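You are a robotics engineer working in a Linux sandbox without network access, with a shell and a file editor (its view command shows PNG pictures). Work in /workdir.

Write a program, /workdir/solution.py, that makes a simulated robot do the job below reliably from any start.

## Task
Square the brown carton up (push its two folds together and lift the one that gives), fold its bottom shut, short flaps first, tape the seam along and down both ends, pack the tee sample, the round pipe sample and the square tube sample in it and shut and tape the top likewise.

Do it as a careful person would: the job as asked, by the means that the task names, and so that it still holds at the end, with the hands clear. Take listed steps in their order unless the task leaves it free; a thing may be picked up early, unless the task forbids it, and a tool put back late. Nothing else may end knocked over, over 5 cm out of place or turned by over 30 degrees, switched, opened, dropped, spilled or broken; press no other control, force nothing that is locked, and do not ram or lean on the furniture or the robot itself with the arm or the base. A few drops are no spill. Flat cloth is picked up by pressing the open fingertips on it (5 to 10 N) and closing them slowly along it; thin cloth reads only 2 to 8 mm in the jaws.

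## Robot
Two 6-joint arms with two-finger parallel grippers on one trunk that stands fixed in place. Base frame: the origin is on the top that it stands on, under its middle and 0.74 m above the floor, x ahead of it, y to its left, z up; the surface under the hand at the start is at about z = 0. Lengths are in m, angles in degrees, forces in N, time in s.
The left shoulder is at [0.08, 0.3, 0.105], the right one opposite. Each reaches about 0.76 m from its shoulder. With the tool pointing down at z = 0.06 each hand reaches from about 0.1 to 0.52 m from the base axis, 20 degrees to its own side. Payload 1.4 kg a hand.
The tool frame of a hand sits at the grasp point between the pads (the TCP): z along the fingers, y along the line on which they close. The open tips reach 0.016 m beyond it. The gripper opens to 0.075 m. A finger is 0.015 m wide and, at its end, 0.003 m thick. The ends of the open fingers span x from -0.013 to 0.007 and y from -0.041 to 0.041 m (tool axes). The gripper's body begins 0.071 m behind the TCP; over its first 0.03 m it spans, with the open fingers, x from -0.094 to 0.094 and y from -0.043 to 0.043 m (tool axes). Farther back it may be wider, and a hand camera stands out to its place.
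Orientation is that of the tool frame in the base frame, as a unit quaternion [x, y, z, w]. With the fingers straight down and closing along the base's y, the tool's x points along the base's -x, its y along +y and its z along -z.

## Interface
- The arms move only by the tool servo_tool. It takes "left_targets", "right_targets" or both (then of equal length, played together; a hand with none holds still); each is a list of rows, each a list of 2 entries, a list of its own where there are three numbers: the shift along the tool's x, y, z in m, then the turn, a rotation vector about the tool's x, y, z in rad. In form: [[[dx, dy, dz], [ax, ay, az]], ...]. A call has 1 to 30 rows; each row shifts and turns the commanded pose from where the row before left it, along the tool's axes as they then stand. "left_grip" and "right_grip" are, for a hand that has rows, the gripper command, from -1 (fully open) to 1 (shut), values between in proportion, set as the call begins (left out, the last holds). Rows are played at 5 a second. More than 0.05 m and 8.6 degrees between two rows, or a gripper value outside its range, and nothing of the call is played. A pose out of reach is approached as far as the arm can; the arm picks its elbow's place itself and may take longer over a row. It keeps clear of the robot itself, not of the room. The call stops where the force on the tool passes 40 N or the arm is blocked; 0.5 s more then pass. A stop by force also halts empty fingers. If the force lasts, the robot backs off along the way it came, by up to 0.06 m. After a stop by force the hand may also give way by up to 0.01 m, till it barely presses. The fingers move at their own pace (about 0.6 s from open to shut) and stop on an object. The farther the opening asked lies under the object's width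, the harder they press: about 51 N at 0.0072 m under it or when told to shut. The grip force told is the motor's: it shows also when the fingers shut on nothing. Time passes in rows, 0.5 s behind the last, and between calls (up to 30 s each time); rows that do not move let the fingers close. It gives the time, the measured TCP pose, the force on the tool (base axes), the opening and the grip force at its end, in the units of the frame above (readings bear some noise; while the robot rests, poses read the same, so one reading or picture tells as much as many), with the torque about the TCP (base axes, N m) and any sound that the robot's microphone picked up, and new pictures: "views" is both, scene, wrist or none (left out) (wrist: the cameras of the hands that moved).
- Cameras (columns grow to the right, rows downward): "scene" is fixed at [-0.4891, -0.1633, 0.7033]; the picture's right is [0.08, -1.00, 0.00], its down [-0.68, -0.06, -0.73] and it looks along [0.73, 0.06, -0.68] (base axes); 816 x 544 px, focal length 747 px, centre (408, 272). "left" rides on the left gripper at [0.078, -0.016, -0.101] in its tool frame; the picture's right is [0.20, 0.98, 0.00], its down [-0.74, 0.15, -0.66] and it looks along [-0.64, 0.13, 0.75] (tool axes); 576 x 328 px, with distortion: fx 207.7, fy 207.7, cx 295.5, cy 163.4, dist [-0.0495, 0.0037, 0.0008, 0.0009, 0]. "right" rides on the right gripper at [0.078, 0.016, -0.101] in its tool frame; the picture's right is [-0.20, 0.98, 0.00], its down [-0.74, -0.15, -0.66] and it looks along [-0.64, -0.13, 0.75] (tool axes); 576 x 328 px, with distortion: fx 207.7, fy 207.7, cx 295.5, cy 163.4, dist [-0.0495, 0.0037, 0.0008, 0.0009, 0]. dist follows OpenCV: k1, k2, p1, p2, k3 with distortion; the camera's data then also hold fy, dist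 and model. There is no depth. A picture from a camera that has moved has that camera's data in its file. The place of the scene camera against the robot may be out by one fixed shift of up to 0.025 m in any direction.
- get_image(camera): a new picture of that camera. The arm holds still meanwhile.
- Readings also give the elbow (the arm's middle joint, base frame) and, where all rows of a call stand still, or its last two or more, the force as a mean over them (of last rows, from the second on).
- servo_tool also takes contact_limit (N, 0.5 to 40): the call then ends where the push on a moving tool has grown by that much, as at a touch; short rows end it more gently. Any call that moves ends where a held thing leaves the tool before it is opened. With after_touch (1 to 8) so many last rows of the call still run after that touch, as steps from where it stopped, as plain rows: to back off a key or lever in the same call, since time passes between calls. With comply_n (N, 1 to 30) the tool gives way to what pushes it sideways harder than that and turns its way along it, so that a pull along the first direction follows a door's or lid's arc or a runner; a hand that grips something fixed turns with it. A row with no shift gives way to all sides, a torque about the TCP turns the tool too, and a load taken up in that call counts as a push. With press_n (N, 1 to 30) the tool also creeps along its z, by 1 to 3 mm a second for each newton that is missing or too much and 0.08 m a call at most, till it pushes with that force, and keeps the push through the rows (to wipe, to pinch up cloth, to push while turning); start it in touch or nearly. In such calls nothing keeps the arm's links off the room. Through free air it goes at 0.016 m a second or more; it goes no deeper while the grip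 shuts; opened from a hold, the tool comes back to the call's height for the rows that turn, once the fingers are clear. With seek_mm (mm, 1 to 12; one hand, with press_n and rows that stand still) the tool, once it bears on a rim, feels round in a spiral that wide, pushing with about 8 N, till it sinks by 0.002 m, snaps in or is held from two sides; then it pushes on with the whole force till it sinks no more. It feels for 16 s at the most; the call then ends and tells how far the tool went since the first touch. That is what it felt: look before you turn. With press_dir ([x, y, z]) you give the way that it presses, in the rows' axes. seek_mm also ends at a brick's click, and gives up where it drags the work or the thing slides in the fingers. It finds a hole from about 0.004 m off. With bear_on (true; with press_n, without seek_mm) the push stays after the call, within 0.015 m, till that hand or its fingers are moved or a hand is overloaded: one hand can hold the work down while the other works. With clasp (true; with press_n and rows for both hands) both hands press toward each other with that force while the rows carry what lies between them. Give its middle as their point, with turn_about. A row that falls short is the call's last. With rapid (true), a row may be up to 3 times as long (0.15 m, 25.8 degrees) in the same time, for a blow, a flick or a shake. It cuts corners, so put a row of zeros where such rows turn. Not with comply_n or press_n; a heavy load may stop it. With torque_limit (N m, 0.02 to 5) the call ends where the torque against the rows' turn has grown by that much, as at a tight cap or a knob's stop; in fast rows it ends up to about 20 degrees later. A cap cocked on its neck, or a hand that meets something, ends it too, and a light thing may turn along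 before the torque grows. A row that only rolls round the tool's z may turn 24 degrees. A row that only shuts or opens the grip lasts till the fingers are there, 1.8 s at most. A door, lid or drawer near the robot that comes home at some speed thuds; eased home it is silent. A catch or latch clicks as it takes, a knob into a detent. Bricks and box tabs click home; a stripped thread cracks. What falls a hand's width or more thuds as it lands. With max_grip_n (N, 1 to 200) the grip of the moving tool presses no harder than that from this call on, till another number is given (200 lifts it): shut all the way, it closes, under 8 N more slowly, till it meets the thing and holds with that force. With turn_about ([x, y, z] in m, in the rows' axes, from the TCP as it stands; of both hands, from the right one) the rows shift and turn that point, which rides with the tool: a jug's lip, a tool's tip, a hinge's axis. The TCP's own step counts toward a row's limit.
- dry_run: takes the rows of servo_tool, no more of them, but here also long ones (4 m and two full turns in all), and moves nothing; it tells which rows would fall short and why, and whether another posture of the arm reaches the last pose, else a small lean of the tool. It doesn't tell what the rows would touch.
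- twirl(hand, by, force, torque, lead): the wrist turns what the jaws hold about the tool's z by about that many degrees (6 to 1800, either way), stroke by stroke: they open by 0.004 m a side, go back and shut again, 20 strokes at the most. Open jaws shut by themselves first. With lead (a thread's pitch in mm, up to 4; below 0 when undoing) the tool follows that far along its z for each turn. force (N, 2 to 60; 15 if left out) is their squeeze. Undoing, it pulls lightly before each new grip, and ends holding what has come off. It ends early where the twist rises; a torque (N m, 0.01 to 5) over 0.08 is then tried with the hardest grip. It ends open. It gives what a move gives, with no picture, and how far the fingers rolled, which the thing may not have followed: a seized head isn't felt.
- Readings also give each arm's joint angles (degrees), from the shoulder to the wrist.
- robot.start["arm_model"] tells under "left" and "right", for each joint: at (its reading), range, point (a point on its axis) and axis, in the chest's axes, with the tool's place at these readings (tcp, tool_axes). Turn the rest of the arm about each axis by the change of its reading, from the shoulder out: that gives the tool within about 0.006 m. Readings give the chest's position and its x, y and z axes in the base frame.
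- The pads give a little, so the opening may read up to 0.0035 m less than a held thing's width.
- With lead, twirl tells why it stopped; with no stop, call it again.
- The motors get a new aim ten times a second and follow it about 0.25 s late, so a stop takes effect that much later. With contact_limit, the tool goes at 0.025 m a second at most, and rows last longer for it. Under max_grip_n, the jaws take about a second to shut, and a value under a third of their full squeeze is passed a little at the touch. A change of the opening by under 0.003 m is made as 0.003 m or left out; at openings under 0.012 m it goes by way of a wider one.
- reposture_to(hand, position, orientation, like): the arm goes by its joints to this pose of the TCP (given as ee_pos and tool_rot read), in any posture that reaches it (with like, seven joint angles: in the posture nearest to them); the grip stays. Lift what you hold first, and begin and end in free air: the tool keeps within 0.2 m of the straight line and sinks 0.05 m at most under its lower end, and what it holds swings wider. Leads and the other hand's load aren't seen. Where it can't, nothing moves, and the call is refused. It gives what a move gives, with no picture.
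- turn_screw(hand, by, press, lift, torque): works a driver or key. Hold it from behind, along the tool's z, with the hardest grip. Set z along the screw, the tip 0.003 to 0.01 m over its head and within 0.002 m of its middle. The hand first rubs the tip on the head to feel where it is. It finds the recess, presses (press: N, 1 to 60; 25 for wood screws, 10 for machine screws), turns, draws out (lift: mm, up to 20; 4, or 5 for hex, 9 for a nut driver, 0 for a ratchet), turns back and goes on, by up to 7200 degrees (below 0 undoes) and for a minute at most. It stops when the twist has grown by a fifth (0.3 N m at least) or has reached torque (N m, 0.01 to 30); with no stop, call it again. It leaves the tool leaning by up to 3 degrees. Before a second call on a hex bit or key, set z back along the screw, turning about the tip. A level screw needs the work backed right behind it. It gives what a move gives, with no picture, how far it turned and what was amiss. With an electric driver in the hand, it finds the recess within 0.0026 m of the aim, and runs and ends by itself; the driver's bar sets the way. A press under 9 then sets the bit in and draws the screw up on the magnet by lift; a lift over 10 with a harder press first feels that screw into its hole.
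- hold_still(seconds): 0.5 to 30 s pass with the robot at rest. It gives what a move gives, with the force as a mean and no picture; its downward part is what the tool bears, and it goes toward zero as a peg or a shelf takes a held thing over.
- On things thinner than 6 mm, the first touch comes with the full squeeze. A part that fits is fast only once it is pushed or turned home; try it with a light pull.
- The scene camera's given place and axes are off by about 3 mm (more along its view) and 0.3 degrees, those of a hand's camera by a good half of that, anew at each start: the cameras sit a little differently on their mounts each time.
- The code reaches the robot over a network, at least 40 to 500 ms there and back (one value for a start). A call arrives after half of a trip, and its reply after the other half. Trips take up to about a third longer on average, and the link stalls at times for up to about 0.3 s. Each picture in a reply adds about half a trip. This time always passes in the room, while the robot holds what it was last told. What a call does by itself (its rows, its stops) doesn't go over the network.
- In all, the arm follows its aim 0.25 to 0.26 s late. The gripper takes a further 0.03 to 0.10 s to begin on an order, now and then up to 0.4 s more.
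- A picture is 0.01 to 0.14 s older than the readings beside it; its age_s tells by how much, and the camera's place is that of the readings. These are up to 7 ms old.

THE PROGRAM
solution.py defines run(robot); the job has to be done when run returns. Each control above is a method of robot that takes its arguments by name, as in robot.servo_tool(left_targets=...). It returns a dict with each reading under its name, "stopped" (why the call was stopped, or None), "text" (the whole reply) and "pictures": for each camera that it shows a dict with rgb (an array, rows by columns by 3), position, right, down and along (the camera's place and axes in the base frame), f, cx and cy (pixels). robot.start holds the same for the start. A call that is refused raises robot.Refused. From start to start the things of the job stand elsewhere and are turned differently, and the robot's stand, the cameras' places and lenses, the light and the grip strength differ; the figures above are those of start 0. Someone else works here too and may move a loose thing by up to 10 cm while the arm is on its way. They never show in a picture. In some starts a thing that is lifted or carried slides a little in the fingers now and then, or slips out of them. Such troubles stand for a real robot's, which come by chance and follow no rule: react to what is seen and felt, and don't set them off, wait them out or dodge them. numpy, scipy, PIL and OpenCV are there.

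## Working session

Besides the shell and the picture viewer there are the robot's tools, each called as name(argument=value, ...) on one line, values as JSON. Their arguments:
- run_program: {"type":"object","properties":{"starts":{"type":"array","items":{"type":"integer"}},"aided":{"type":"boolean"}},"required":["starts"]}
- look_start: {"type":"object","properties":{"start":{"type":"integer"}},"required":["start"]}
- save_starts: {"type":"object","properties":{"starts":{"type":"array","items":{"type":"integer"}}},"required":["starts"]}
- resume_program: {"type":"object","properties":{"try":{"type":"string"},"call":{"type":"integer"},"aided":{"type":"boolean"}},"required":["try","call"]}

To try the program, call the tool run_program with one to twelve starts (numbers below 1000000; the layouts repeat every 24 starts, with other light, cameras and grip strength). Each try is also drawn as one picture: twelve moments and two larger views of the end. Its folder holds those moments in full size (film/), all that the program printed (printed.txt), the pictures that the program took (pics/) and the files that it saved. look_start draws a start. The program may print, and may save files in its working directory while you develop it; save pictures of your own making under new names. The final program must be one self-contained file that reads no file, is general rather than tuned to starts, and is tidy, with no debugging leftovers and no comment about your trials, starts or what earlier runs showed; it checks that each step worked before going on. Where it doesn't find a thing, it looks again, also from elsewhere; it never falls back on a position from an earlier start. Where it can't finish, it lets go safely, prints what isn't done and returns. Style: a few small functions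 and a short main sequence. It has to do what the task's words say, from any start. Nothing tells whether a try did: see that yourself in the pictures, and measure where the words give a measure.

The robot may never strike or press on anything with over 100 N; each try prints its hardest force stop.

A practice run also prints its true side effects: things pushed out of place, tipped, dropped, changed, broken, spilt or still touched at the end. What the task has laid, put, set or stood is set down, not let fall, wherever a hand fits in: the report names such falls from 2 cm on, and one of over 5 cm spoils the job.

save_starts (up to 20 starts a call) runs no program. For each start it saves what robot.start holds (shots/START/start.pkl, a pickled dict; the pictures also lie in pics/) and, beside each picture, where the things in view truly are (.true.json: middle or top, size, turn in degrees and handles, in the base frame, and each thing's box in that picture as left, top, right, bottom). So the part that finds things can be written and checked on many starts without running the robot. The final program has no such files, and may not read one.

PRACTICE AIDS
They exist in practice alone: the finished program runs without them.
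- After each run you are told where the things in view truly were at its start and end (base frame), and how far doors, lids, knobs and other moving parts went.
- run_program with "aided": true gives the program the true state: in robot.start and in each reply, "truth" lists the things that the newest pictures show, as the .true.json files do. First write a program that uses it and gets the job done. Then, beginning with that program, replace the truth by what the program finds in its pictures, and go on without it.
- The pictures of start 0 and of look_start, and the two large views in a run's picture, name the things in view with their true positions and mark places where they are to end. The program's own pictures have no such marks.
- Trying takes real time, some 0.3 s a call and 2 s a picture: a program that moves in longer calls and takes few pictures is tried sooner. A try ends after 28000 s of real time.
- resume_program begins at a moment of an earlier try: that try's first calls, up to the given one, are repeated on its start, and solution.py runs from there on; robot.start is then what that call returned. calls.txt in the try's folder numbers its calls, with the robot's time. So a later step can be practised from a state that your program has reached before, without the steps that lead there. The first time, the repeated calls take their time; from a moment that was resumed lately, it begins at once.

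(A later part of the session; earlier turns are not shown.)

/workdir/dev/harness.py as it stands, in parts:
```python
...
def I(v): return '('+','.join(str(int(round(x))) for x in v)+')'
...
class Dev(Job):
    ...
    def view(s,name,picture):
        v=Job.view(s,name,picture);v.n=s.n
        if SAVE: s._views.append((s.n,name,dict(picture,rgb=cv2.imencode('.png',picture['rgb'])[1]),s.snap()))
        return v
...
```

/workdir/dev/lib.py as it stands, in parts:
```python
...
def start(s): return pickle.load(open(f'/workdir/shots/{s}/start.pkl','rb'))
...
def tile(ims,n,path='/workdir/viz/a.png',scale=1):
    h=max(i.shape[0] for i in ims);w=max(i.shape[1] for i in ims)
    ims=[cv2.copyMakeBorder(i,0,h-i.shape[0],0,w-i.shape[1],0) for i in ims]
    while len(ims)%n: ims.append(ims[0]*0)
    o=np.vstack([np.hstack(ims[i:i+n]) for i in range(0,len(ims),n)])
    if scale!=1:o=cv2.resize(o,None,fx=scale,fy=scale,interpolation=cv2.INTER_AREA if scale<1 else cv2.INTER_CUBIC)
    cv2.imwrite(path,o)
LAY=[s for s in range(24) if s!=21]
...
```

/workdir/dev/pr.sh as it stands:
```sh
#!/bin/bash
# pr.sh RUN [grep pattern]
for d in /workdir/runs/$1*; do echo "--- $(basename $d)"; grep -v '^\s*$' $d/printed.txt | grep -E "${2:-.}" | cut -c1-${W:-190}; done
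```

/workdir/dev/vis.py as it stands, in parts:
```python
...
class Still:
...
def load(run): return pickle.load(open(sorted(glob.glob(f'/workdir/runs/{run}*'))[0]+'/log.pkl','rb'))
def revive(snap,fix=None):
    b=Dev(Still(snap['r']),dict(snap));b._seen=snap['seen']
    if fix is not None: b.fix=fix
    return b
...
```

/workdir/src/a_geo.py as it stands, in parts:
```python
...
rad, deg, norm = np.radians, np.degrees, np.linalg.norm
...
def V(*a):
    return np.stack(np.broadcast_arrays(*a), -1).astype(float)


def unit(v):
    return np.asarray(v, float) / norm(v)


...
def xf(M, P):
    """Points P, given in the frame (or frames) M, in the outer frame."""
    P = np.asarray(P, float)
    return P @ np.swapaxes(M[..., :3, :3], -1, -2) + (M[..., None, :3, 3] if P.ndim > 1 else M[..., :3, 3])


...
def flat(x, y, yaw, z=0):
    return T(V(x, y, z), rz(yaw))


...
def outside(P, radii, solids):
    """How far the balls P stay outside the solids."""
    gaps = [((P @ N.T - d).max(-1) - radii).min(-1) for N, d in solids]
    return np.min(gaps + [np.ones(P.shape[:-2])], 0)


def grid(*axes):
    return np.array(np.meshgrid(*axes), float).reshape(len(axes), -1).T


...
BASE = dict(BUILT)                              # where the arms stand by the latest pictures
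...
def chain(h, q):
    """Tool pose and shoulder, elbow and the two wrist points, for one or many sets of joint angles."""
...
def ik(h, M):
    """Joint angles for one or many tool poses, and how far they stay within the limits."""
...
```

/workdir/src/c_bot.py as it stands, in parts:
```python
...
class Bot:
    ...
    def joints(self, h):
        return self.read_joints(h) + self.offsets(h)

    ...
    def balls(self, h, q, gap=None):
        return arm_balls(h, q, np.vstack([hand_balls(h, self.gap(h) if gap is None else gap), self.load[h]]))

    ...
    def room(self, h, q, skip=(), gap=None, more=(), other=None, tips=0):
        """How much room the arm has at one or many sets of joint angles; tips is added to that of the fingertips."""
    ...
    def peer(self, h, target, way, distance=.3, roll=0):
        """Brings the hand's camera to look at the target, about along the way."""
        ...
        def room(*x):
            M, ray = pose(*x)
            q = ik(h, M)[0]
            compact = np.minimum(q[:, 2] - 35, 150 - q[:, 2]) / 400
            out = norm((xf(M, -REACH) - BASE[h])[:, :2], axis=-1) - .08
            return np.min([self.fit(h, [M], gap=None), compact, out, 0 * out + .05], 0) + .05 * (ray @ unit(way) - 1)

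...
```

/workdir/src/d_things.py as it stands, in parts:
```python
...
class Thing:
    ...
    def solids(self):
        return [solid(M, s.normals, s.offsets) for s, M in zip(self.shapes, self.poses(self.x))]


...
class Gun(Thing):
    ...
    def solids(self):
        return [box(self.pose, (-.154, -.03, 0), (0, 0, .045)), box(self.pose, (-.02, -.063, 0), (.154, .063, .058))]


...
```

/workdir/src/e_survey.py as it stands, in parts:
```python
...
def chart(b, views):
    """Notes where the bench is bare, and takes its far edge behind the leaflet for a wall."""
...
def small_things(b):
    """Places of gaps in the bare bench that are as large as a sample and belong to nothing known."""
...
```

run_program(starts=[0,12,16,19,22], aided=true)

```text
start 0: the program ran to its end; ended at 59 s after 27 calls; force stops 0; side effects: none; picture: runs/066_start0/film.png
truly, at the start (base frame, m): brown carton middle [0.103, -0.145, 0.002], turned -45.0 degrees; tee sample middle [0.693, -0.204, 0.018], turned -148.0 degrees; brown carton inside top [0.071, -0.176, 0.079], turned -45.0 degrees; round pipe sample middle [0.582, -0.17, 0.019], turned -133.0 degrees; square tube sample middle [0.753, -0.38, 0.015], turned 40.0 degrees; red tape gun middle [0.401, -0.41, 0.029], turned 50.0 degrees; brown carton back top flap middle [0.271, -0.188, 0.011], turned to 0.0 degrees (shut 90.0, open 0.0); brown carton back wall middle [0.209, -0.251, 0.011], turned to 178.0 degrees (shut 90.0, open 0.0); brown carton back bottom flap middle [0.146, -0.314, 0.011], turned to 0.0 degrees (shut 90.0, open 0.0); leaflet middle [0.404, 0.04, 0.133], turned -44.0 degrees; brown carton front top flap middle [0.165, -0.082, 0.002], turned to 0.0 degrees (shut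 90.0, open 0.0); insulating tape middle [0.697, -0.477, 0.01], turned -51.0 degrees; brown carton left top flap middle [0.138, -0.06, 0.008], turned to 0.0 degrees (shut 90.0, open 0.0); brown carton left wall middle [0.078, -0.12, 0.008], turned to 2.0 degrees (shut 90.0, open 0.0); brown carton front bottom flap middle [0.04, -0.208, 0.002], turned to 0.0 degrees (shut 90.0, open 0.0); brown carton left bottom flap middle [0.018, -0.18, 0.008], turned to 0.0 degrees (shut 90.0, open 0.0)
truly, at the end (base frame, m): brown carton middle [0.103, -0.145, 0.002], turned -45.0 degrees; tee sample middle [0.693, -0.204, 0.018], turned -148.0 degrees; brown carton inside top [0.071, -0.176, 0.079], turned -45.0 degrees; round pipe sample middle [0.582, -0.17, 0.019], turned -133.0 degrees; square tube sample middle [0.753, -0.38, 0.015], turned 40.0 degrees; brown carton left top flap middle [0.138, -0.06, 0.008], turned to 0.0 degrees (shut 90.0, open 0.0); brown carton front top flap middle [0.165, -0.082, 0.002], turned to 0.0 degrees (shut 90.0, open 0.0); brown carton left wall middle [0.078, -0.12, 0.008], turned to 2.0 degrees (shut 90.0, open 0.0); insulating tape middle [0.697, -0.477, 0.01], turned -51.0 degrees; brown carton back top flap middle [0.271, -0.188, 0.011], turned to 0.0 degrees (shut 90.0, open 0.0); brown carton left bottom flap middle [0.018, -0.18, 0.008], turned to 0.0 degrees (shut 90.0, open 0.0); brown carton back wall middle [0.209, -0.251, 0.011], turned to 178.0 degrees (shut 90.0, open 0.0); brown carton front bottom flap middle [0.04, -0.208, 0.002], turned to 0.0 degrees (shut 90.0, open 0.0); brown carton back bottom flap middle [0.146, -0.314, 0.011], turned to 0.0 degrees (shut 90.0, open 0.0); leaflet middle [0.404, 0.04, 0.133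], turned -44.0 degrees; red tape gun middle [0.401, -0.41, 0.029], turned 50.0 degrees
truly, parts that move: brown carton back top flap turns from 90 (shut) to 0 (open) degrees: 0 at the start, 0 to 0 on the way, 0 at the end; brown carton back wall turns from 90 (shut) to 0 (open) degrees: 178 at the start, 178 to 178 on the way, 178 at the end; brown carton back bottom flap turns from 90 (shut) to 0 (open) degrees: 0 at the start, 0 to 0 on the way, 0 at the end; brown carton front top flap turns from 90 (shut) to 0 (open) degrees: 0 at the start, 0 to 0 on the way, 0 at the end; brown carton left top flap turns from 90 (shut) to 0 (open) degrees: 0 at the start, 0 to 0 on the way, 0 at the end; brown carton left wall turns from 90 (shut) to 0 (open) degrees: 2 at the start, 2 to 2 on the way, 2 at the end; brown carton front bottom flap turns from 90 (shut) to 0 (open) degrees: 0 at the start, 0 to 0 on the way, 0 at the end; brown carton left bottom flap turns from 90 (shut) to 0 (open) degrees: 0 at the start, 0 to 0 on the way, 0 at the end

start 12: the program ran to its end; ended at 4 s after 2 calls; force stops 0; side effects: none; picture: runs/066_start12/film.png
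truly, at the start (base frame, m): tee sample middle [0.763, -0.298, 0.018], turned 95.0 degrees; brown carton inside top [0.145, -0.155, 0.079], turned -72.0 degrees; round pipe sample middle [0.749, -0.124, 0.019], turned 77.0 degrees; square tube sample middle [0.68, -0.454, 0.015], turned -110.0 degrees; brown carton back top flap middle [0.318, -0.257, 0.011], turned to 0.0 degrees (shut 90.0, open 0.0); brown carton back wall middle [0.233, -0.284, 0.011], turned to 178.0 degrees (shut 90.0, open 0.0); red tape gun middle [0.471, -0.48, 0.029], turned 50.0 degrees; leaflet middle [0.466, 0.017, 0.133], turned -43.0 degrees; brown carton front top flap middle [0.273, -0.114, 0.002], turned to 0.0 degrees (shut 90.0, open 0.0); brown carton back bottom flap middle [0.149, -0.311, 0.011], turned to 0.0 degrees (shut 90.0, open 0.0); brown carton left top flap middle [0.258, -0.082, 0.008], turned to 0.0 degrees (shut 90.0, open 0.0); brown carton left wall middle [0.177, -0.108, 0.008], turned to 2.0 degrees (shut 90.0, open 0.0); brown carton front bottom flap middle [0.103, -0.168, 0.002], turned to 0.0 degrees (shut 90.0, open 0.0); brown carton left bottom flap middle [0.096, -0.133, 0.008], turned to 0.0 degrees (shut 90.0, open 0.0)
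truly, at the end (base frame, m): tee sample middle [0.763, -0.298, 0.018], turned 95.0 degrees; brown carton inside top [0.145, -0.155, 0.079], turned -72.0 degrees; round pipe sample middle [0.749, -0.124, 0.019], turned 77.0 degrees; square tube sample middle [0.68, -0.454, 0.015], turned -110.0 degrees; brown carton back top flap middle [0.318, -0.257, 0.011], turned to 0.0 degrees (shut 90.0, open 0.0); brown carton back wall middle [0.233, -0.284, 0.011], turned to 178.0 degrees (shut 90.0, open 0.0); red tape gun middle [0.471, -0.48, 0.029], turned 50.0 degrees; leaflet middle [0.466, 0.017, 0.133], turned -43.0 degrees; brown carton front top flap middle [0.273, -0.114, 0.002], turned to 0.0 degrees (shut 90.0, open 0.0); brown carton back bottom flap middle [0.149, -0.311, 0.011], turned to 0.0 degrees (shut 90.0, open 0.0); brown carton left top flap middle [0.258, -0.082, 0.008], turned to 0.0 degrees (shut 90.0, open 0.0); brown carton left wall middle [0.177, -0.108, 0.008], turned to 2.0 degrees (shut 90.0, open 0.0); brown carton front bottom flap middle [0.103, -0.168, 0.002], turned to 0.0 degrees (shut 90.0, open 0.0); brown carton left bottom flap middle [0.096, -0.133, 0.008], turned to 0.0 degrees (shut 90.0, open 0.0)
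truly, parts that move: brown carton back top flap turns from 90 (shut) to 0 (open) degrees: 0 at the start, 0 to 0 on the way, 0 at the end; brown carton back wall turns from 90 (shut) to 0 (open) degrees: 178 at the start, 178 to 178 on the way, 178 at the end; brown carton front top flap turns from 90 (shut) to 0 (open) degrees: 0 at the start, 0 to 0 on the way, 0 at the end; brown carton back bottom flap turns from 90 (shut) to 0 (open) degrees: 0 at the start, 0 to 0 on the way, 0 at the end; brown carton left top flap turns from 90 (shut) to 0 (open) degrees: 0 at the start, 0 to 0 on the way, 0 at the end; brown carton left wall turns from 90 (shut) to 0 (open) degrees: 2 at the start, 2 to 2 on the way, 2 at the end; brown carton front bottom flap turns from 90 (shut) to 0 (open) degrees: 0 at the start, 0 to 0 on the way, 0 at the end; brown carton left bottom flap turns from 90 (shut) to 0 (open) degrees: 0 at the start, 0 to 0 on the way, 0 at the end

start 16: the program ran to its end; ended at 67 s after 27 calls; force stops 0; side effects: none; picture: runs/066_start16/film.png
truly, at the start (base frame, m): tee sample middle [0.648, -0.331, 0.018], turned -69.0 degrees; brown carton inside top [0.116, -0.204, 0.079], turned -67.0 degrees; round pipe sample middle [0.385, -0.269, 0.019], turned -143.0 degrees; square tube sample middle [0.789, -0.465, 0.015], turned -100.0 degrees; brown carton right bottom flap middle [0.151, -0.39, 0.004], turned to -0.0 degrees (shut 90.0, open 0.0); brown carton back bottom flap middle [0.134, -0.359, 0.011], turned to 0.0 degrees (shut 90.0, open 0.0); brown carton back wall middle [0.215, -0.324, 0.011], turned to 178.0 degrees (shut 90.0, open 0.0); leaflet middle [0.406, -0.022, 0.133], turned -41.0 degrees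; brown carton back top flap middle [0.297, -0.29, 0.011], turned to 0.0 degrees (shut 90.0, open 0.0); red tape gun middle [0.471, -0.551, 0.029], turned 50.0 degrees; brown carton front bottom flap middle [0.075, -0.221, 0.002], turned to 0.0 degrees (shut 90.0, open 0.0); brown carton left top flap middle [0.222, -0.121, 0.008], turned to 0.0 degrees (shut 90.0, open 0.0); brown carton left bottom flap middle [0.065, -0.187, 0.008], turned to 0.0 degrees (shut 90.0, open 0.0); brown carton front top flap middle [0.239, -0.152, 0.002], turned to 0.0 degrees (shut 90.0, open 0.0); brown carton left wall middle [0.144, -0.154, 0.008], turned to 2.0 degrees (shut 90.0, open 0.0)
truly, at the end (base frame, m): brown carton middle [0.157, -0.186, 0.002], turned -67.0 degrees; tee sample middle [0.648, -0.331, 0.018], turned -69.0 degrees; brown carton inside top [0.116, -0.204, 0.079], turned -67.0 degrees; round pipe sample middle [0.385, -0.269, 0.019], turned -143.0 degrees; square tube sample middle [0.789, -0.465, 0.015], turned -100.0 degrees; brown carton left top flap middle [0.222, -0.121, 0.008], turned to 0.0 degrees (shut 90.0, open 0.0); brown carton left wall middle [0.144, -0.154, 0.008], turned to 2.0 degrees (shut 90.0, open 0.0); brown carton front top flap middle [0.239, -0.152, 0.002], turned to 0.0 degrees (shut 90.0, open 0.0); brown carton left bottom flap middle [0.065, -0.187, 0.008], turned to 0.0 degrees (shut 90.0, open 0.0); red tape gun middle [0.471, -0.551, 0.029], turned 50.0 degrees; brown carton front bottom flap middle [0.075, -0.221, 0.002], turned to 0.0 degrees (shut 90.0, open 0.0); insulating tape middle [0.767, -0.619, 0.01], turned -51.0 degrees; leaflet middle [0.406, -0.022, 0.133], turned -41.0 degrees; brown carton back top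 flap middle [0.297, -0.29, 0.011], turned to 0.0 degrees (shut 90.0, open 0.0); brown carton back wall middle [0.215, -0.324, 0.011], turned to 178.0 degrees (shut 90.0, open 0.0); brown carton back bottom flap middle [0.134, -0.359, 0.011], turned to 0.0 degrees (shut 90.0, open 0.0)
truly, parts that move: brown carton right bottom flap turns from 90 (shut) to 0 (open) degrees: -0 at the start, -0 to -0 on the way, -0 at the end; brown carton back bottom flap turns from 90 (shut) to 0 (open) degrees: 0 at the start, 0 to 0 on the way, 0 at the end; brown carton back wall turns from 90 (shut) to 0 (open) degrees: 178 at the start, 178 to 178 on the way, 178 at the end; brown carton back top flap turns from 90 (shut) to 0 (open) degrees: 0 at the start, 0 to 0 on the way, 0 at the end; brown carton front bottom flap turns from 90 (shut) to 0 (open) degrees: 0 at the start, 0 to 0 on the way, 0 at the end; brown carton left top flap turns from 90 (shut) to 0 (open) degrees: 0 at the start, 0 to 0 on the way, 0 at the end; brown carton left bottom flap turns from 90 (shut) to 0 (open) degrees: 0 at the start, 0 to 0 on the way, 0 at the end; brown carton front top flap turns from 90 (shut) to 0 (open) degrees: 0 at the start, 0 to 0 on the way, 0 at the end

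start 19: the program ran to its end; ended at 52 s after 20 calls; force stops 0; side effects: none; picture: runs/066_start19/film.png
truly, at the start (base frame, m): brown carton middle [0.099, -0.16, 0.002], turned -46.0 degrees; tee sample middle [0.66, -0.415, 0.018], turned 50.0 degrees; brown carton inside top [0.067, -0.191, 0.079], turned -46.0 degrees; round pipe sample middle [0.717, -0.244, 0.019], turned 30.0 degrees; square tube sample middle [0.59, -0.347, 0.015], turned -71.0 degrees; red tape gun middle [0.401, -0.48, 0.029], turned 50.0 degrees; leaflet middle [0.356, -0.046, 0.133], turned -47.0 degrees; brown carton right bottom flap middle [0.168, -0.351, 0.004], turned to -0.0 degrees (shut 90.0, open 0.0); brown carton back bottom flap middle [0.14, -0.329, 0.011], turned to 0.0 degrees (shut 90.0, open 0.0); brown carton right wall middle [0.229, -0.292, 0.004], turned to 2.0 degrees (shut 90.0, open 0.0); brown carton left top flap middle [0.135, -0.075, 0.008], turned to 0.0 degrees (shut 90.0, open 0.0); brown carton back wall middle [0.204, -0.267, 0.011], turned to 178.0 degrees (shut 90.0, open 0.0); brown carton front top flap middle [0.163, -0.098, 0.002], turned to 0.0 degrees (shut 90.0, open 0.0); brown carton right top flap middle [0.289, -0.233, 0.004], turned to -0.0 degrees (shut 90.0, open 0.0); brown carton back top flap middle [0.267, -0.205, 0.011], turned to 0.0 degrees (shut 90.0, open 0.0); brown carton front bottom flap middle [0.036, -0.222, 0.002], turned to 0.0 degrees (shut 90.0, open 0.0)
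truly, at the end (base frame, m): brown carton middle [0.099, -0.16, 0.002], turned -46.0 degrees; tee sample middle [0.66, -0.415, 0.018], turned 50.0 degrees; brown carton inside top [0.067, -0.191, 0.079], turned -46.0 degrees; round pipe sample middle [0.717, -0.244, 0.019], turned 30.0 degrees; square tube sample middle [0.59, -0.347, 0.015], turned -71.0 degrees; brown carton left top flap middle [0.135, -0.075, 0.008], turned to 0.0 degrees (shut 90.0, open 0.0); brown carton front top flap middle [0.163, -0.098, 0.002], turned to 0.0 degrees (shut 90.0, open 0.0); brown carton left wall middle [0.074, -0.135, 0.008], turned to 2.0 degrees (shut 90.0, open 0.0); leaflet middle [0.356, -0.046, 0.133], turned -47.0 degrees; brown carton back top flap middle [0.267, -0.205, 0.011], turned to 0.0 degrees (shut 90.0, open 0.0); brown carton back wall middle [0.204, -0.267, 0.011], turned to 178.0 degrees (shut 90.0, open 0.0); brown carton left bottom flap middle [0.014, -0.194, 0.008], turned to 0.0 degrees (shut 90.0, open 0.0); brown carton front bottom flap middle [0.036, -0.222, 0.002], turned to 0.0 degrees (shut 90.0, open 0.0); brown carton right top flap middle [0.289, -0.233, 0.004], turned to -0.0 degrees (shut 90.0, open 0.0); red tape gun middle [0.401, -0.48, 0.029], turned 50.0 degrees; brown carton back bottom flap middle [0.14, -0.329, 0.011], turned to 0.0 degrees (shut 90.0, open 0.0)
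truly, parts that move: brown carton right bottom flap turns from 90 (shut) to 0 (open) degrees: -0 at the start, -0 to -0 on the way, -0 at the end; brown carton back bottom flap turns from 90 (shut) to 0 (open) degrees: 0 at the start, 0 to 0 on the way, 0 at the end; brown carton right wall turns from 90 (shut) to 0 (open) degrees: 2 at the start, 2 to 2 on the way, 2 at the end; brown carton left top flap turns from 90 (shut) to 0 (open) degrees: 0 at the start, 0 to 0 on the way, 0 at the end; brown carton back wall turns from 90 (shut) to 0 (open) degrees: 178 at the start, 178 to 178 on the way, 178 at the end; brown carton front top flap turns from 90 (shut) to 0 (open) degrees: 0 at the start, 0 to 0 on the way, 0 at the end; brown carton right top flap turns from 90 (shut) to 0 (open) degrees: -0 at the start, -0 to -0 on the way, -0 at the end; brown carton back top flap turns from 90 (shut) to 0 (open) degrees: 0 at the start, 0 to 0 on the way, 0 at the end

start 22: the program ran to its end; ended at 101 s after 39 calls; force stops 0; side effects: none; picture: runs/066_start22/film.png
truly, at the start (base frame, m): brown carton middle [0.169, -0.023, 0.002], turned -86.0 degrees; tee sample middle [0.478, -0.554, 0.018], turned 84.0 degrees; brown carton inside top [0.125, -0.026, 0.079], turned -86.0 degrees; round pipe sample middle [0.296, -0.379, 0.019], turned -35.0 degrees; square tube sample middle [0.408, -0.726, 0.015], turned 46.0 degrees; brown carton back top flap middle [0.268, -0.166, 0.011], turned to 0.0 degrees (shut 90.0, open 0.0); brown carton back wall middle [0.179, -0.172, 0.011], turned to 178.0 degrees (shut 90.0, open 0.0); leaflet middle [0.48, -0.094, 0.133], turned -106.0 degrees; brown carton back bottom flap middle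 [0.091, -0.178, 0.011], turned to 0.0 degrees (shut 90.0, open 0.0); red tape gun middle [0.144, -0.523, 0.029], turned 5.0 degrees; brown carton front top flap middle [0.258, -0.017, 0.002], turned to 0.0 degrees (shut 90.0, open 0.0); brown carton left top flap middle [0.251, 0.018, 0.008], turned to 0.0 degrees (shut 90.0, open 0.0); brown carton left wall middle [0.167, 0.012, 0.008], turned to 2.0 degrees (shut 90.0, open 0.0); brown carton front bottom flap middle [0.08, -0.029, 0.002], turned to 0.0 degrees (shut 90.0, open 0.0); brown carton left bottom flap middle [0.082, 0.007, 0.008], turned to 0.0 degrees (shut 90.0, open 0.0)
truly, at the end (base frame, m): brown carton middle [0.169, -0.023, 0.002], turned -86.0 degrees; tee sample middle [0.478, -0.554, 0.018], turned 84.0 degrees; brown carton inside top [0.125, -0.026, 0.079], turned -86.0 degrees; round pipe sample middle [0.296, -0.379, 0.019], turned -35.0 degrees; square tube sample middle [0.408, -0.726, 0.015], turned 46.0 degrees; insulating tape middle [0.305, -0.78, 0.01], turned -96.0 degrees; brown carton left wall middle [0.167, 0.012, 0.008], turned to 2.0 degrees (shut 90.0, open 0.0); brown carton left bottom flap middle [0.082, 0.007, 0.008], turned to 0.0 degrees (shut 90.0, open 0.0); brown carton left top flap middle [0.251, 0.018, 0.008], turned to 0.0 degrees (shut 90.0, open 0.0); brown carton front bottom flap middle [0.08, -0.029, 0.002], turned to 0.0 degrees (shut 90.0, open 0.0); brown carton front top flap middle [0.258, -0.017, 0.002], turned to 0.0 degrees (shut 90.0, open 0.0); brown carton back wall middle [0.179, -0.172, 0.011], turned to 178.0 degrees (shut 90.0, open 0.0); brown carton back bottom flap middle [0.091, -0.178, 0.011], turned to 0.0 degrees (shut 90.0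, open 0.0); brown carton back top flap middle [0.268, -0.166, 0.011], turned to 0.0 degrees (shut 90.0, open 0.0); red tape gun middle [0.144, -0.523, 0.029], turned 5.0 degrees; leaflet middle [0.48, -0.094, 0.133], turned -106.0 degrees
truly, parts that move: brown carton back top flap turns from 90 (shut) to 0 (open) degrees: 0 at the start, 0 to 0 on the way, 0 at the end; brown carton back wall turns from 90 (shut) to 0 (open) degrees: 178 at the start, 178 to 178 on the way, 178 at the end; brown carton back bottom flap turns from 90 (shut) to 0 (open) degrees: 0 at the start, 0 to 0 on the way, 0 at the end; brown carton front top flap turns from 90 (shut) to 0 (open) degrees: 0 at the start, 0 to 0 on the way, 0 at the end; brown carton left top flap turns from 90 (shut) to 0 (open) degrees: 0 at the start, 0 to 0 on the way, 0 at the end; brown carton left wall turns from 90 (shut) to 0 (open) degrees: 2 at the start, 2 to 2 on the way, 2 at the end; brown carton front bottom flap turns from 90 (shut) to 0 (open) degrees: 0 at the start, 0 to 0 on the way, 0 at the end; brown carton left bottom flap turns from 90 (shut) to 0 (open) degrees: 0 at the start, 0 to 0 on the way, 0 at the end
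```

```bash
cd /workdir; W=170 dev/pr.sh 066 '^[^f]'
```

```text
--- 066_start0
#0 find leaflet 3v 0.47 (415,41,-44) err (11,1)[-0.3] 0.8s
#7 find carton 6v 0.95 (107,-147,-45,2,0,0,0,0) err (4,-2)[0.  0.2] 0.9s
#7 find leaflet 6v 0.51 (409,41,-44) err (5,1)[-0.2] 0.6s
#17 find carton 5v 0.93 (103,-146,-45,2,0,0,0,0) err (0,-1)[0.1 0.2] 0.7s
#17 find tape gun 11v 0.74 (402,-412,51) err (1,-2)[0.5] 0.4s
#17 find leaflet 8v 0.70 (404,40,-44) err (0,0)[-0.1] 0.3s
ID (705,-205,0) [(0.85, '(695,-203,32)'), (0.4, '(679,-210,30)'), (0.47, '(694,-193,32)')]
ID (700,-485,0) [(0.17, '(741,-515,-54)'), (0.19, '(716,-484,0)'), (0.1, '(748,-527,-16)')]
ID (600,-165,0) [(0.38, '(599,-163,17)'), (0.85, '(584,-168,-1)'), (0.26, '(600,-155,28)')]
ID (810,-385,0) [(0.23, '(780,-399,-85)'), (0.27, '(779,-375,-10)'), (0.6, '(760,-382,40)')]
== survey @27 t58 W2.0 C(156,-198,6)(-45,0,0)
== end @27 t58 W2.0 C(156,-198,6)(-45,0,0)
--- 066_start12
#0 find leaflet 3v 0.63 (467,19,-44) err (1,2)[-0.6] 1.4s
   >>#1 ['stopped in row 4 (left hand): the arm was blocked; the commanded pose is now the measured one']
TROUBLE a move was stopped: stopped in row 4 (left hand): the arm was blocked; the commanded pose is now the measured one ['job:1048', 'survey:936', 'travel:699', 'play:9
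== end @2 t4 W2.0 C(211,-213,6)(-72,0,0)
--- 066_start16
#0 find leaflet 3v 0.59 (399,-14,-41) err (-7,8)[0.2] 1.7s
#7 find carton 6v 0.94 (161,-172,-67,2,0,0,0,0) err (4,15)[0.3 0.2] 1.0s
#7 find leaflet 6v 0.66 (408,-13,-40) err (2,9)[0.6] 0.6s
#19 find carton 5v 0.93 (163,-181,-67,2,0,0,0,0) err (6,6)[0.4 0.1] 0.7s
#19 find tape gun 11v 0.71 (476,-538,51) err (5,13)[0.5] 1.6s
#19 find leaflet 8v 0.72 (409,-13,-41) err (3,9)[0.4] 0.3s
ID (775,-610,0) [(0.19, '(806,-633,-22)'), (0.13, '(787,-627,1)'), (0.11, '(771,-611,-18)')]
ID (660,-325,0) [(0.84, '(654,-319,-69)'), (0.35, '(645,-306,-10)'), (0.63, '(647,-327,-69)')]
ID (810,-465,0) [(0.72, '(804,-455,78)'), (0.34, '(805,-436,-16)'), (0.87, '(796,-456,80)')]
TROUBLE no free way for the right hand ['job:1048', 'survey:948', 'find_samples:923', 'glance:872', 'peer:718', 'travel:696']
== end @27 t67 W2.0 C(186,-255,6)(-67,0,0)
--- 066_start19
#0 find leaflet 3v 0.58 (368,-39,-47) err (12,7)[0.1] 1.1s
#8 find carton 6v 0.96 (98,-160,-46,2,0,0,0,0) err (-1,0)[-0.1  0.1] 2.8s
#8 find leaflet 6v 0.63 (357,-46,-47) err (1,0)[0.1] 0.6s
#18 find carton 5v 0.92 (95,-162,-46,2,0,0,0,0) err (-4,-2)[0.1 0.3] 0.6s
#18 find tape gun 11v 0.70 (395,-485,51) err (-6,-5)[0.8] 1.5s
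#18 find leaflet 8v 0.66 (353,-50,-47) err (-3,-4)[0.3] 0.9s
TROUBLE no free way for the right hand ['job:1048', 'survey:948', 'find_samples:923', 'glance:872', 'peer:718', 'travel:696']
== end @20 t52 W2.0 C(151,-213,6)(-46,0,0)
--- 066_start22
#0 find leaflet 3v 0.46 (480,-96,-105) err (0,-2)[0.8] 1.4s
#7 find carton 6v 0.96 (172,-27,-86,2,0,0,0,0) err (3,-4)[ 0.4 -0.1] 1.1s
#7 find leaflet 6v 0.57 (483,-95,-105) err (3,-1)[0.9] 0.7s
#17 find carton 5v 0.94 (169,-26,-86,2,0,0,0,0) err (0,-3)[0.6 0.4] 0.7s
#17 find tape gun 11v 0.74 (147,-529,5) err (3,-6)[0.4] 1.6s
#17 find leaflet 8v 0.65 (482,-96,-105) err (2,-2)[1.2] 0.8s
ID (485,-550,0) [(0.82, '(483,-554,85)'), (0.27, '(483,-536,46)'), (0.54, '(472,-557,-95)')]
ID (315,-800,0) [(0.17, '(316,-821,85)'), (0.17, '(316,-804,-2)'), (0.26, '(357,-856,0)')]
ID (-5,-885,0) [(0.37, '(34,-895,73)'), (0.29, '(38,-880,-6)'), (0.4, '(25,-898,73)')]
ID (105,-885,0) [(0.27, '(130,-881,1)'), (0.12, '(101,-880,0)'), (0.3, '(134,-871,1)')]
ID (425,-740,0) [(0.68, '(427,-732,49)'), (0.29, '(398,-757,31)'), (0.75, '(413,-729,46)')]
ID (420,-805,0) [(0.16, '(392,-763,60)'), (0.2, '(389,-762,42)'), (0.25, '(407,-775,-47)')]
ID (295,-600,0) [(0.18, '(312,-569,-47)'), (0.18, '(319,-595,27)'), (0.39, '(284,-560,-34)')]
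ID (310,-865,0) [(0.29, '(308,-879,1)'), (0.09, '(311,-877,0)'), (0.37, '(330,-870,1)')]
ID (245,-880,0) [(0.31, '(288,-878,1)'), (0.15, '(272,-878,81)'), (0.26, '(233,-872,1)')]
TROUBLE no free way for the right hand ['job:1048', 'survey:948', 'find_samples:923', 'glance:872', 'peer:718', 'travel:696']
== end @39 t101 W2.0 C(174,-97,6)(-86,0,0)
```

```bash
cd /workdir; cat runs/066_start12/calls.txt | cut -c1-400; cat > /tmp/t.py <<'E'
exec(open('/workdir/dev/vis.py').read())
D=load('066_start12')
for e in D['log']: print(e['n'],{k:v for k,v in e['r'].items() if 'left' in k})
print(start(12)['left_joint angles'],start(12)['left_wrist_force'])
b=revive(D['marks']['end']);print(b.solids['wall'])
tile([cv2.imread(f'/workdir/shots/12/pics/000_{c}.png') for c in('scene','left')],2)
E
python3 /tmp/t.py
```

```text
1 2.8 s servo_tool
2 3.6 s reposture_to
1 {'left_ee_pos': [0.3627, 0.2272, 0.118], 'left_tool_rot': [-0.064, 0.997, -0.021, -0.038], 'left_wrist_force': [-7.9, 0.8, -2.9], 'left_moment': [-0.03, 0.08, 0.05], 'left_finger_gap': 0.0749, 'left_gripper_force': 0.0, 'left_joint angles': [9.4, 21.3, 0.0, 81.7, 80.7, 86.7, 16.7], 'left_elbow': [0.1739, 0.2809, 0.3509], "left joints allow a turn about the tool's z of": [140.0, -100.0], 'the left forearm leant on something, up to 17 N': '', 'stopped in row 4 (left hand)': 'the arm was blocked; the commanded pose is now the measured one'}
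2 {'left_ee_pos': [0.3625, 0.227, 0.1183], 'left_tool_rot': [-0.06, 0.997, -0.021, -0.038], 'left_wrist_force': [1.0, -0.4, 0.4], 'left_moment': [-0.02, 0.01, -0.04], 'left_finger_gap': 0.0749, 'left_gripper_force': 0.2, 'left_joint angles': [9.5, 21.3, 0.0, 81.7, 80.8, 86.6, 16.3], 'left_elbow': [0.1739, 0.2809, 0.3509]}
[12.2, 24.8, 0.0, 75.9, 79.8, 89.1, 12.9] [-0.7, -0.4, -0.3]
[(array([[-0.7141, -0.7001,  0.    ]]), array([-0.5728]))]
```

View /workdir/viz/a.png

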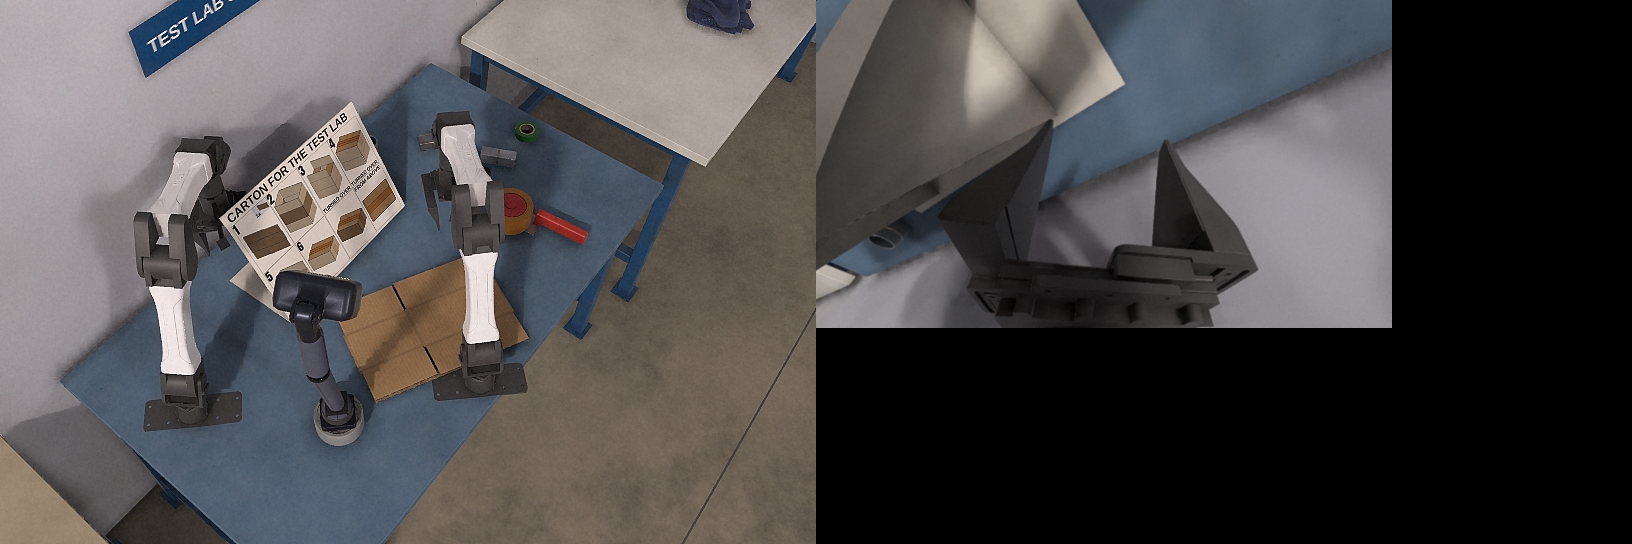

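```bash
cd /workdir; cat > /tmp/t.py <<'E'
exec(open('/workdir/dev/vis.py').read())
n=V(.7071,.7071,0)
D=load('066_start12');b=revive(D['marks']['end'])
q=b.joints(L);M,s,e,w,c=chain(L,q);print(I(q),'w',w@n,'c',c@n,'e',e@n,'tcp',M[:3,3]@n,w,c)
LY=pickle.load(open('/workdir/dev/layouts.pkl','rb'))
for k in LAY:
    b=Dev(Still(start(k)));g=LY[k]['tape gun'];sq=abs(g[2]-5)<1;n=V(1,0,0) if sq else V(.7071,.7071,0)
    M,s,e,w,c=chain(L,b.joints(L));lf=LY[k]['leaflet']
    C=xf(flat(*lf),grid([-.21,.21],[.096],[0]))
    views=[b.view(*item) for item in b.robot.start['pictures'].items()];b.leaflet.x=lf;chart(b,views)
    N,d=b.solids['wall'][0]
    print(k,'gunv %.0f'%(1000*n[:2]@g[:2]),'w %.0f c %.0f'%(w@n*1000,c@n*1000),'leaflet corner v %.0f'%((C@n).max()*1000),'wall est',I([deg(np.arctan2(-N[0,1],-N[0,0])),1000*(-d[0]-.04+N[0]@w+n@w)]))
E
python3 /tmp/t.py
```

```text
(-10,21,82,81,3,-16) w 0.4681685239575225 c 0.465389409794436 e 0.32177795063957987 tcp 0.41683545 [0.423  0.2391 0.3544] [0.4182 0.2399 0.2805]
0 gunv -6 w 373 c 398 leaflet corner v 414 wall est (47,528)
1 gunv -57 w 417 c 416 leaflet corner v 451 wall est (44,471)
2 gunv -6 w 463 c 462 leaflet corner v 425 wall est (43,538)
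3 gunv -6 w 374 c 399 leaflet corner v 413 wall est (48,546)
4 gunv -6 w 373 c 398 leaflet corner v 414 wall est (46,537)
5 gunv -6 w 375 c 399 leaflet corner v 413 wall est (45,527)
6 gunv -6 w 350 c 371 leaflet corner v 441 wall est (45,530)
7 gunv -6 w 373 c 398 leaflet corner v 414 wall est (47,531)
8 gunv -6 w 373 c 398 leaflet corner v 414 wall est (52,527)
9 gunv -56 w 414 c 414 leaflet corner v 453 wall est (46,478)
10 gunv 144 w 444 c 443 leaflet corner v 583 wall est (-2,709)
11 gunv 144 w 444 c 444 leaflet corner v 600 wall est (0,690)
12 gunv -6 w 462 c 462 leaflet corner v 445 wall est (44,533)
13 gunv -56 w 416 c 416 leaflet corner v 443 wall est (44,472)
14 gunv -6 w 462 c 462 leaflet corner v 433 wall est (46,545)
15 gunv -6 w 462 c 462 leaflet corner v 437 wall est (45,537)
16 gunv -57 w 416 c 416 leaflet corner v 382 wall est (46,475)
17 gunv -6 w 375 c 399 leaflet corner v 501 wall est (46,539)
18 gunv -6 w 374 c 399 leaflet corner v 412 wall est (45,534)
19 gunv -56 w 403 c 405 leaflet corner v 322 wall est (47,502)
20 gunv -6 w 464 c 464 leaflet corner v 431 wall est (48,538)
22 gunv 144 w 444 c 443 leaflet corner v 630 wall est (-4,745)
23 gunv -56 w 416 c 415 leaflet corner v 380 wall est (45,499)
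```

```bash
cd /workdir; cat > /tmp/t.py <<'E'
exec(open('/workdir/dev/vis.py').read())
for r in('066_start16','066_start19','066_start22'):
    D=load(r);b=revive(D['marks']['end'])
    q=b.joints(R);print(r,I(q),b.room(R,q),I(b.joints(L)),{k:round(float(outside(*b.balls(R,q)[:2],v)),3) for k,v in b.solids.items()})
    print([I(p*1000) for p in small_things(b)])
    def travel(h,goal,**k): z,m=ik(h,goal);print(' to',I(z),m,b.room(h,z),{k:round(float(outside(*b.balls(R,z)[:2],v)),3) for k,v in b.solids.items()})
    b.travel=travel
    for p in small_things(b)[:8]:
        b.peer(R,p,unit((p - BASE[R]) * (1, 1, 0)) * .5 - Z,.22)
    im=np.uint8(b.bare*255)[::-1,::-1];cv2.imwrite(f'/tmp/{r}.png',cv2.resize(im,None,fx=2,fy=2,interpolation=0))
tile([cv2.imread(f'/tmp/066_start{k}.png') for k in(16,19,22)],3)
E
python3 /tmp/t.py | cut -c1-200 | awk 'NR<=22 || NR%3==0'
```

```text
066_start16 (-17,41,72,10,-14,87) 0.04291732456516592 (-87,6,94,52,-21,85) {'leaflet': 0.106, 'wall': 0.308, 'clutter': 0.043, 'carton': 0.087, 'tape gun': 0.049, 'others': 0.116, 'tee sample': 0.071,
['(-200,305,0)', '(345,-765,0)', '(430,-820,0)', '(-195,205,0)', '(385,-260,0)', '(460,-630,0)', '(695,-820,0)', '(925,-655,0)']
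 to (134,42,62,53,43,-50) 35.17001350711581 0.040468632642869845 {'leaflet': 0.234, 'wall': 0.53, 'clutter': 0.041, 'carton': 0.089, 'tape gun': 0.444, 'others': 0.699, 'tee sample': 0.515, 'square tu
 to (-56,27,77,49,0,-12) 39.12138372036894 0.020985703774917912 {'leaflet': 0.326, 'wall': 0.668, 'clutter': 0.021, 'carton': 0.094, 'tape gun': 0.058, 'others': 0.371, 'tee sample': 0.363, 'square tu
 to (-65,26,86,23,-24,92) 26.030751591674488 0.05042894994596678 {'leaflet': 0.332, 'wall': 0.675, 'clutter': 0.05, 'carton': 0.095, 'tape gun': 0.08, 'others': 0.358, 'tee sample': 0.342, 'square tub
 to (138,30,76,58,36,-22) 29.656389297107893 0.03852082906617545 {'leaflet': 0.261, 'wall': 0.591, 'clutter': 0.039, 'carton': 0.095, 'tape gun': 0.435, 'others': 0.695, 'tee sample': 0.514, 'square t
 to (6,8,100,64,-2,-9) 23.529474091299534 0.0211544473131304 {'leaflet': 0.111, 'wall': 0.375, 'clutter': 0.021, 'carton': 0.067, 'tape gun': 0.13, 'others': 0.31, 'tee sample': 0.154, 'square tube sa
 to (-38,27,77,52,0,-6) 35.50247681924566 0.021042540579749008 {'leaflet': 0.265, 'wall': 0.577, 'clutter': 0.021, 'carton': 0.094, 'tape gun': 0.036, 'others': 0.271, 'tee sample': 0.229, 'square tub
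 to (-41,54,53,13,-7,99) 18.763205430063138 0.03416628126530635 {'leaflet': 0.278, 'wall': 0.506, 'clutter': 0.034, 'carton': 0.078, 'tape gun': 0.041, 'others': 0.118, 'tee sample': 0.164, 'square tu
 to (-24,87,14,3,-6,119) -16.95694573958384 -0.03522829213300759 {'leaflet': 0.169, 'wall': 0.338, 'clutter': -0.035, 'carton': 0.05, 'tape gun': 0.011, 'others': 0.029, 'tee sample': 0.105, 'square t
066_start19 (-12,18,83,56,-33,43) 0.029304291440206184 (-91,8,99,47,-14,75) {'leaflet': 0.032, 'wall': 0.37, 'clutter': 0.029, 'carton': 0.099, 'tape gun': 0.097}
['(-200,135,0)', '(710,-250,0)', '(705,-555,0)', '(595,-335,0)', '(665,-425,0)', '(360,-605,0)', '(865,-565,0)', '(390,140,0)']
 to (141,28,78,61,32,-24) 26.545881777078463 0.03718941372964575 {'leaflet': 0.23, 'wall': 0.661, 'clutter': 0.037, 'carton': 0.098, 'tape gun': 0.319}
 to (-14,33,78,32,-43,68) 44.917240190966865 0.049591445184086286 {'leaflet': 0.054, 'wall': 0.305, 'clutter': 0.05, 'carton': 0.092, 'tape gun': 0.058}
 to (-33,33,78,23,-27,95) 23.258856953616345 0.04995472419622135 {'leaflet': 0.187, 'wall': 0.439, 'clutter': 0.05, 'carton': 0.092, 'tape gun': 0.066}
 to (-3,33,67,60,-4,-4) 27.706942977580553 0.02696147553042094 {'leaflet': 0.062, 'wall': 0.318, 'clutter': 0.027, 'carton': 0.093, 'tape gun': 0.038}
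 to (-24,33,72,43,-28,77) 40.51543883932443 0.04997935375871515 {'leaflet': 0.108, 'wall': 0.39, 'clutter': 0.05, 'carton': 0.093, 'tape gun': 0.075}
 to (-43,22,82,64,0,-1) 23.655118589076196 0.021611725728341007 {'leaflet': 0.206, 'wall': 0.622, 'clutter': 0.022, 'carton': 0.097, 'tape gun': 0.037}
 to (-21,56,51,12,-10,102) 15.728213956082158 0.03065393159508295 {'leaflet': 0.153, 'wall': 0.303, 'clutter': 0.031, 'carton': 0.077, 'tape gun': 0.085}
 to (52,55,32,77,0,70) 6.449368242487319 -0.008585359544664689 {'leaflet': 0.007, 'wall': 0.134, 'clutter': -0.009, 'carton': 0.081, 'tape gun': 0.259}
066_start22 (-82,37,68,44,-22,53) 0.041698608765390346 (-86,-2,102,64,-10,46) {'leaflet': 0.197, 'wall': 0.459, 'clutter': 0.042, 'carton': 0.097, 'tape gun': 0.086, 'tee sample': 0.19, 'others': 0.07
['(430,-755,0)', '(150,175,0)', '(25,-600,0)', '(460,500,0)', '(585,-560,0)', '(60,-885,0)', '(620,-880,0)', '(550,500,0)']
 to (48,36,78,69,-54,-19) 19.077033908803514 0.019465180523646788 {'leaflet': 0.094, 'wall': 0.338, 'clutter': 0.019, 'carton': 0.07, 'tape gun': 0.172, 'tee sample': 0.287, 'others': 0.271, 'square t
 to (-37,38,64,50,-24,59) 37.73930350349926 0.04711864359014328 {'leaflet': 0.117, 'wall': 0.179, 'clutter': 0.047, 'carton': 0.096, 'tape gun': 0.102, 'tee sample': 0.071, 'others': 0.099, 'square tu
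 to (57,86,20,-6,-5,119) -1.139553626741332 -0.04588115443737565 {'leaflet': 0.049, 'wall': 0.225, 'clutter': -0.046, 'carton': 0.058, 'tape gun': 0.194, 'tee sample': 0.321, 'others': 0.294, 'square 
```

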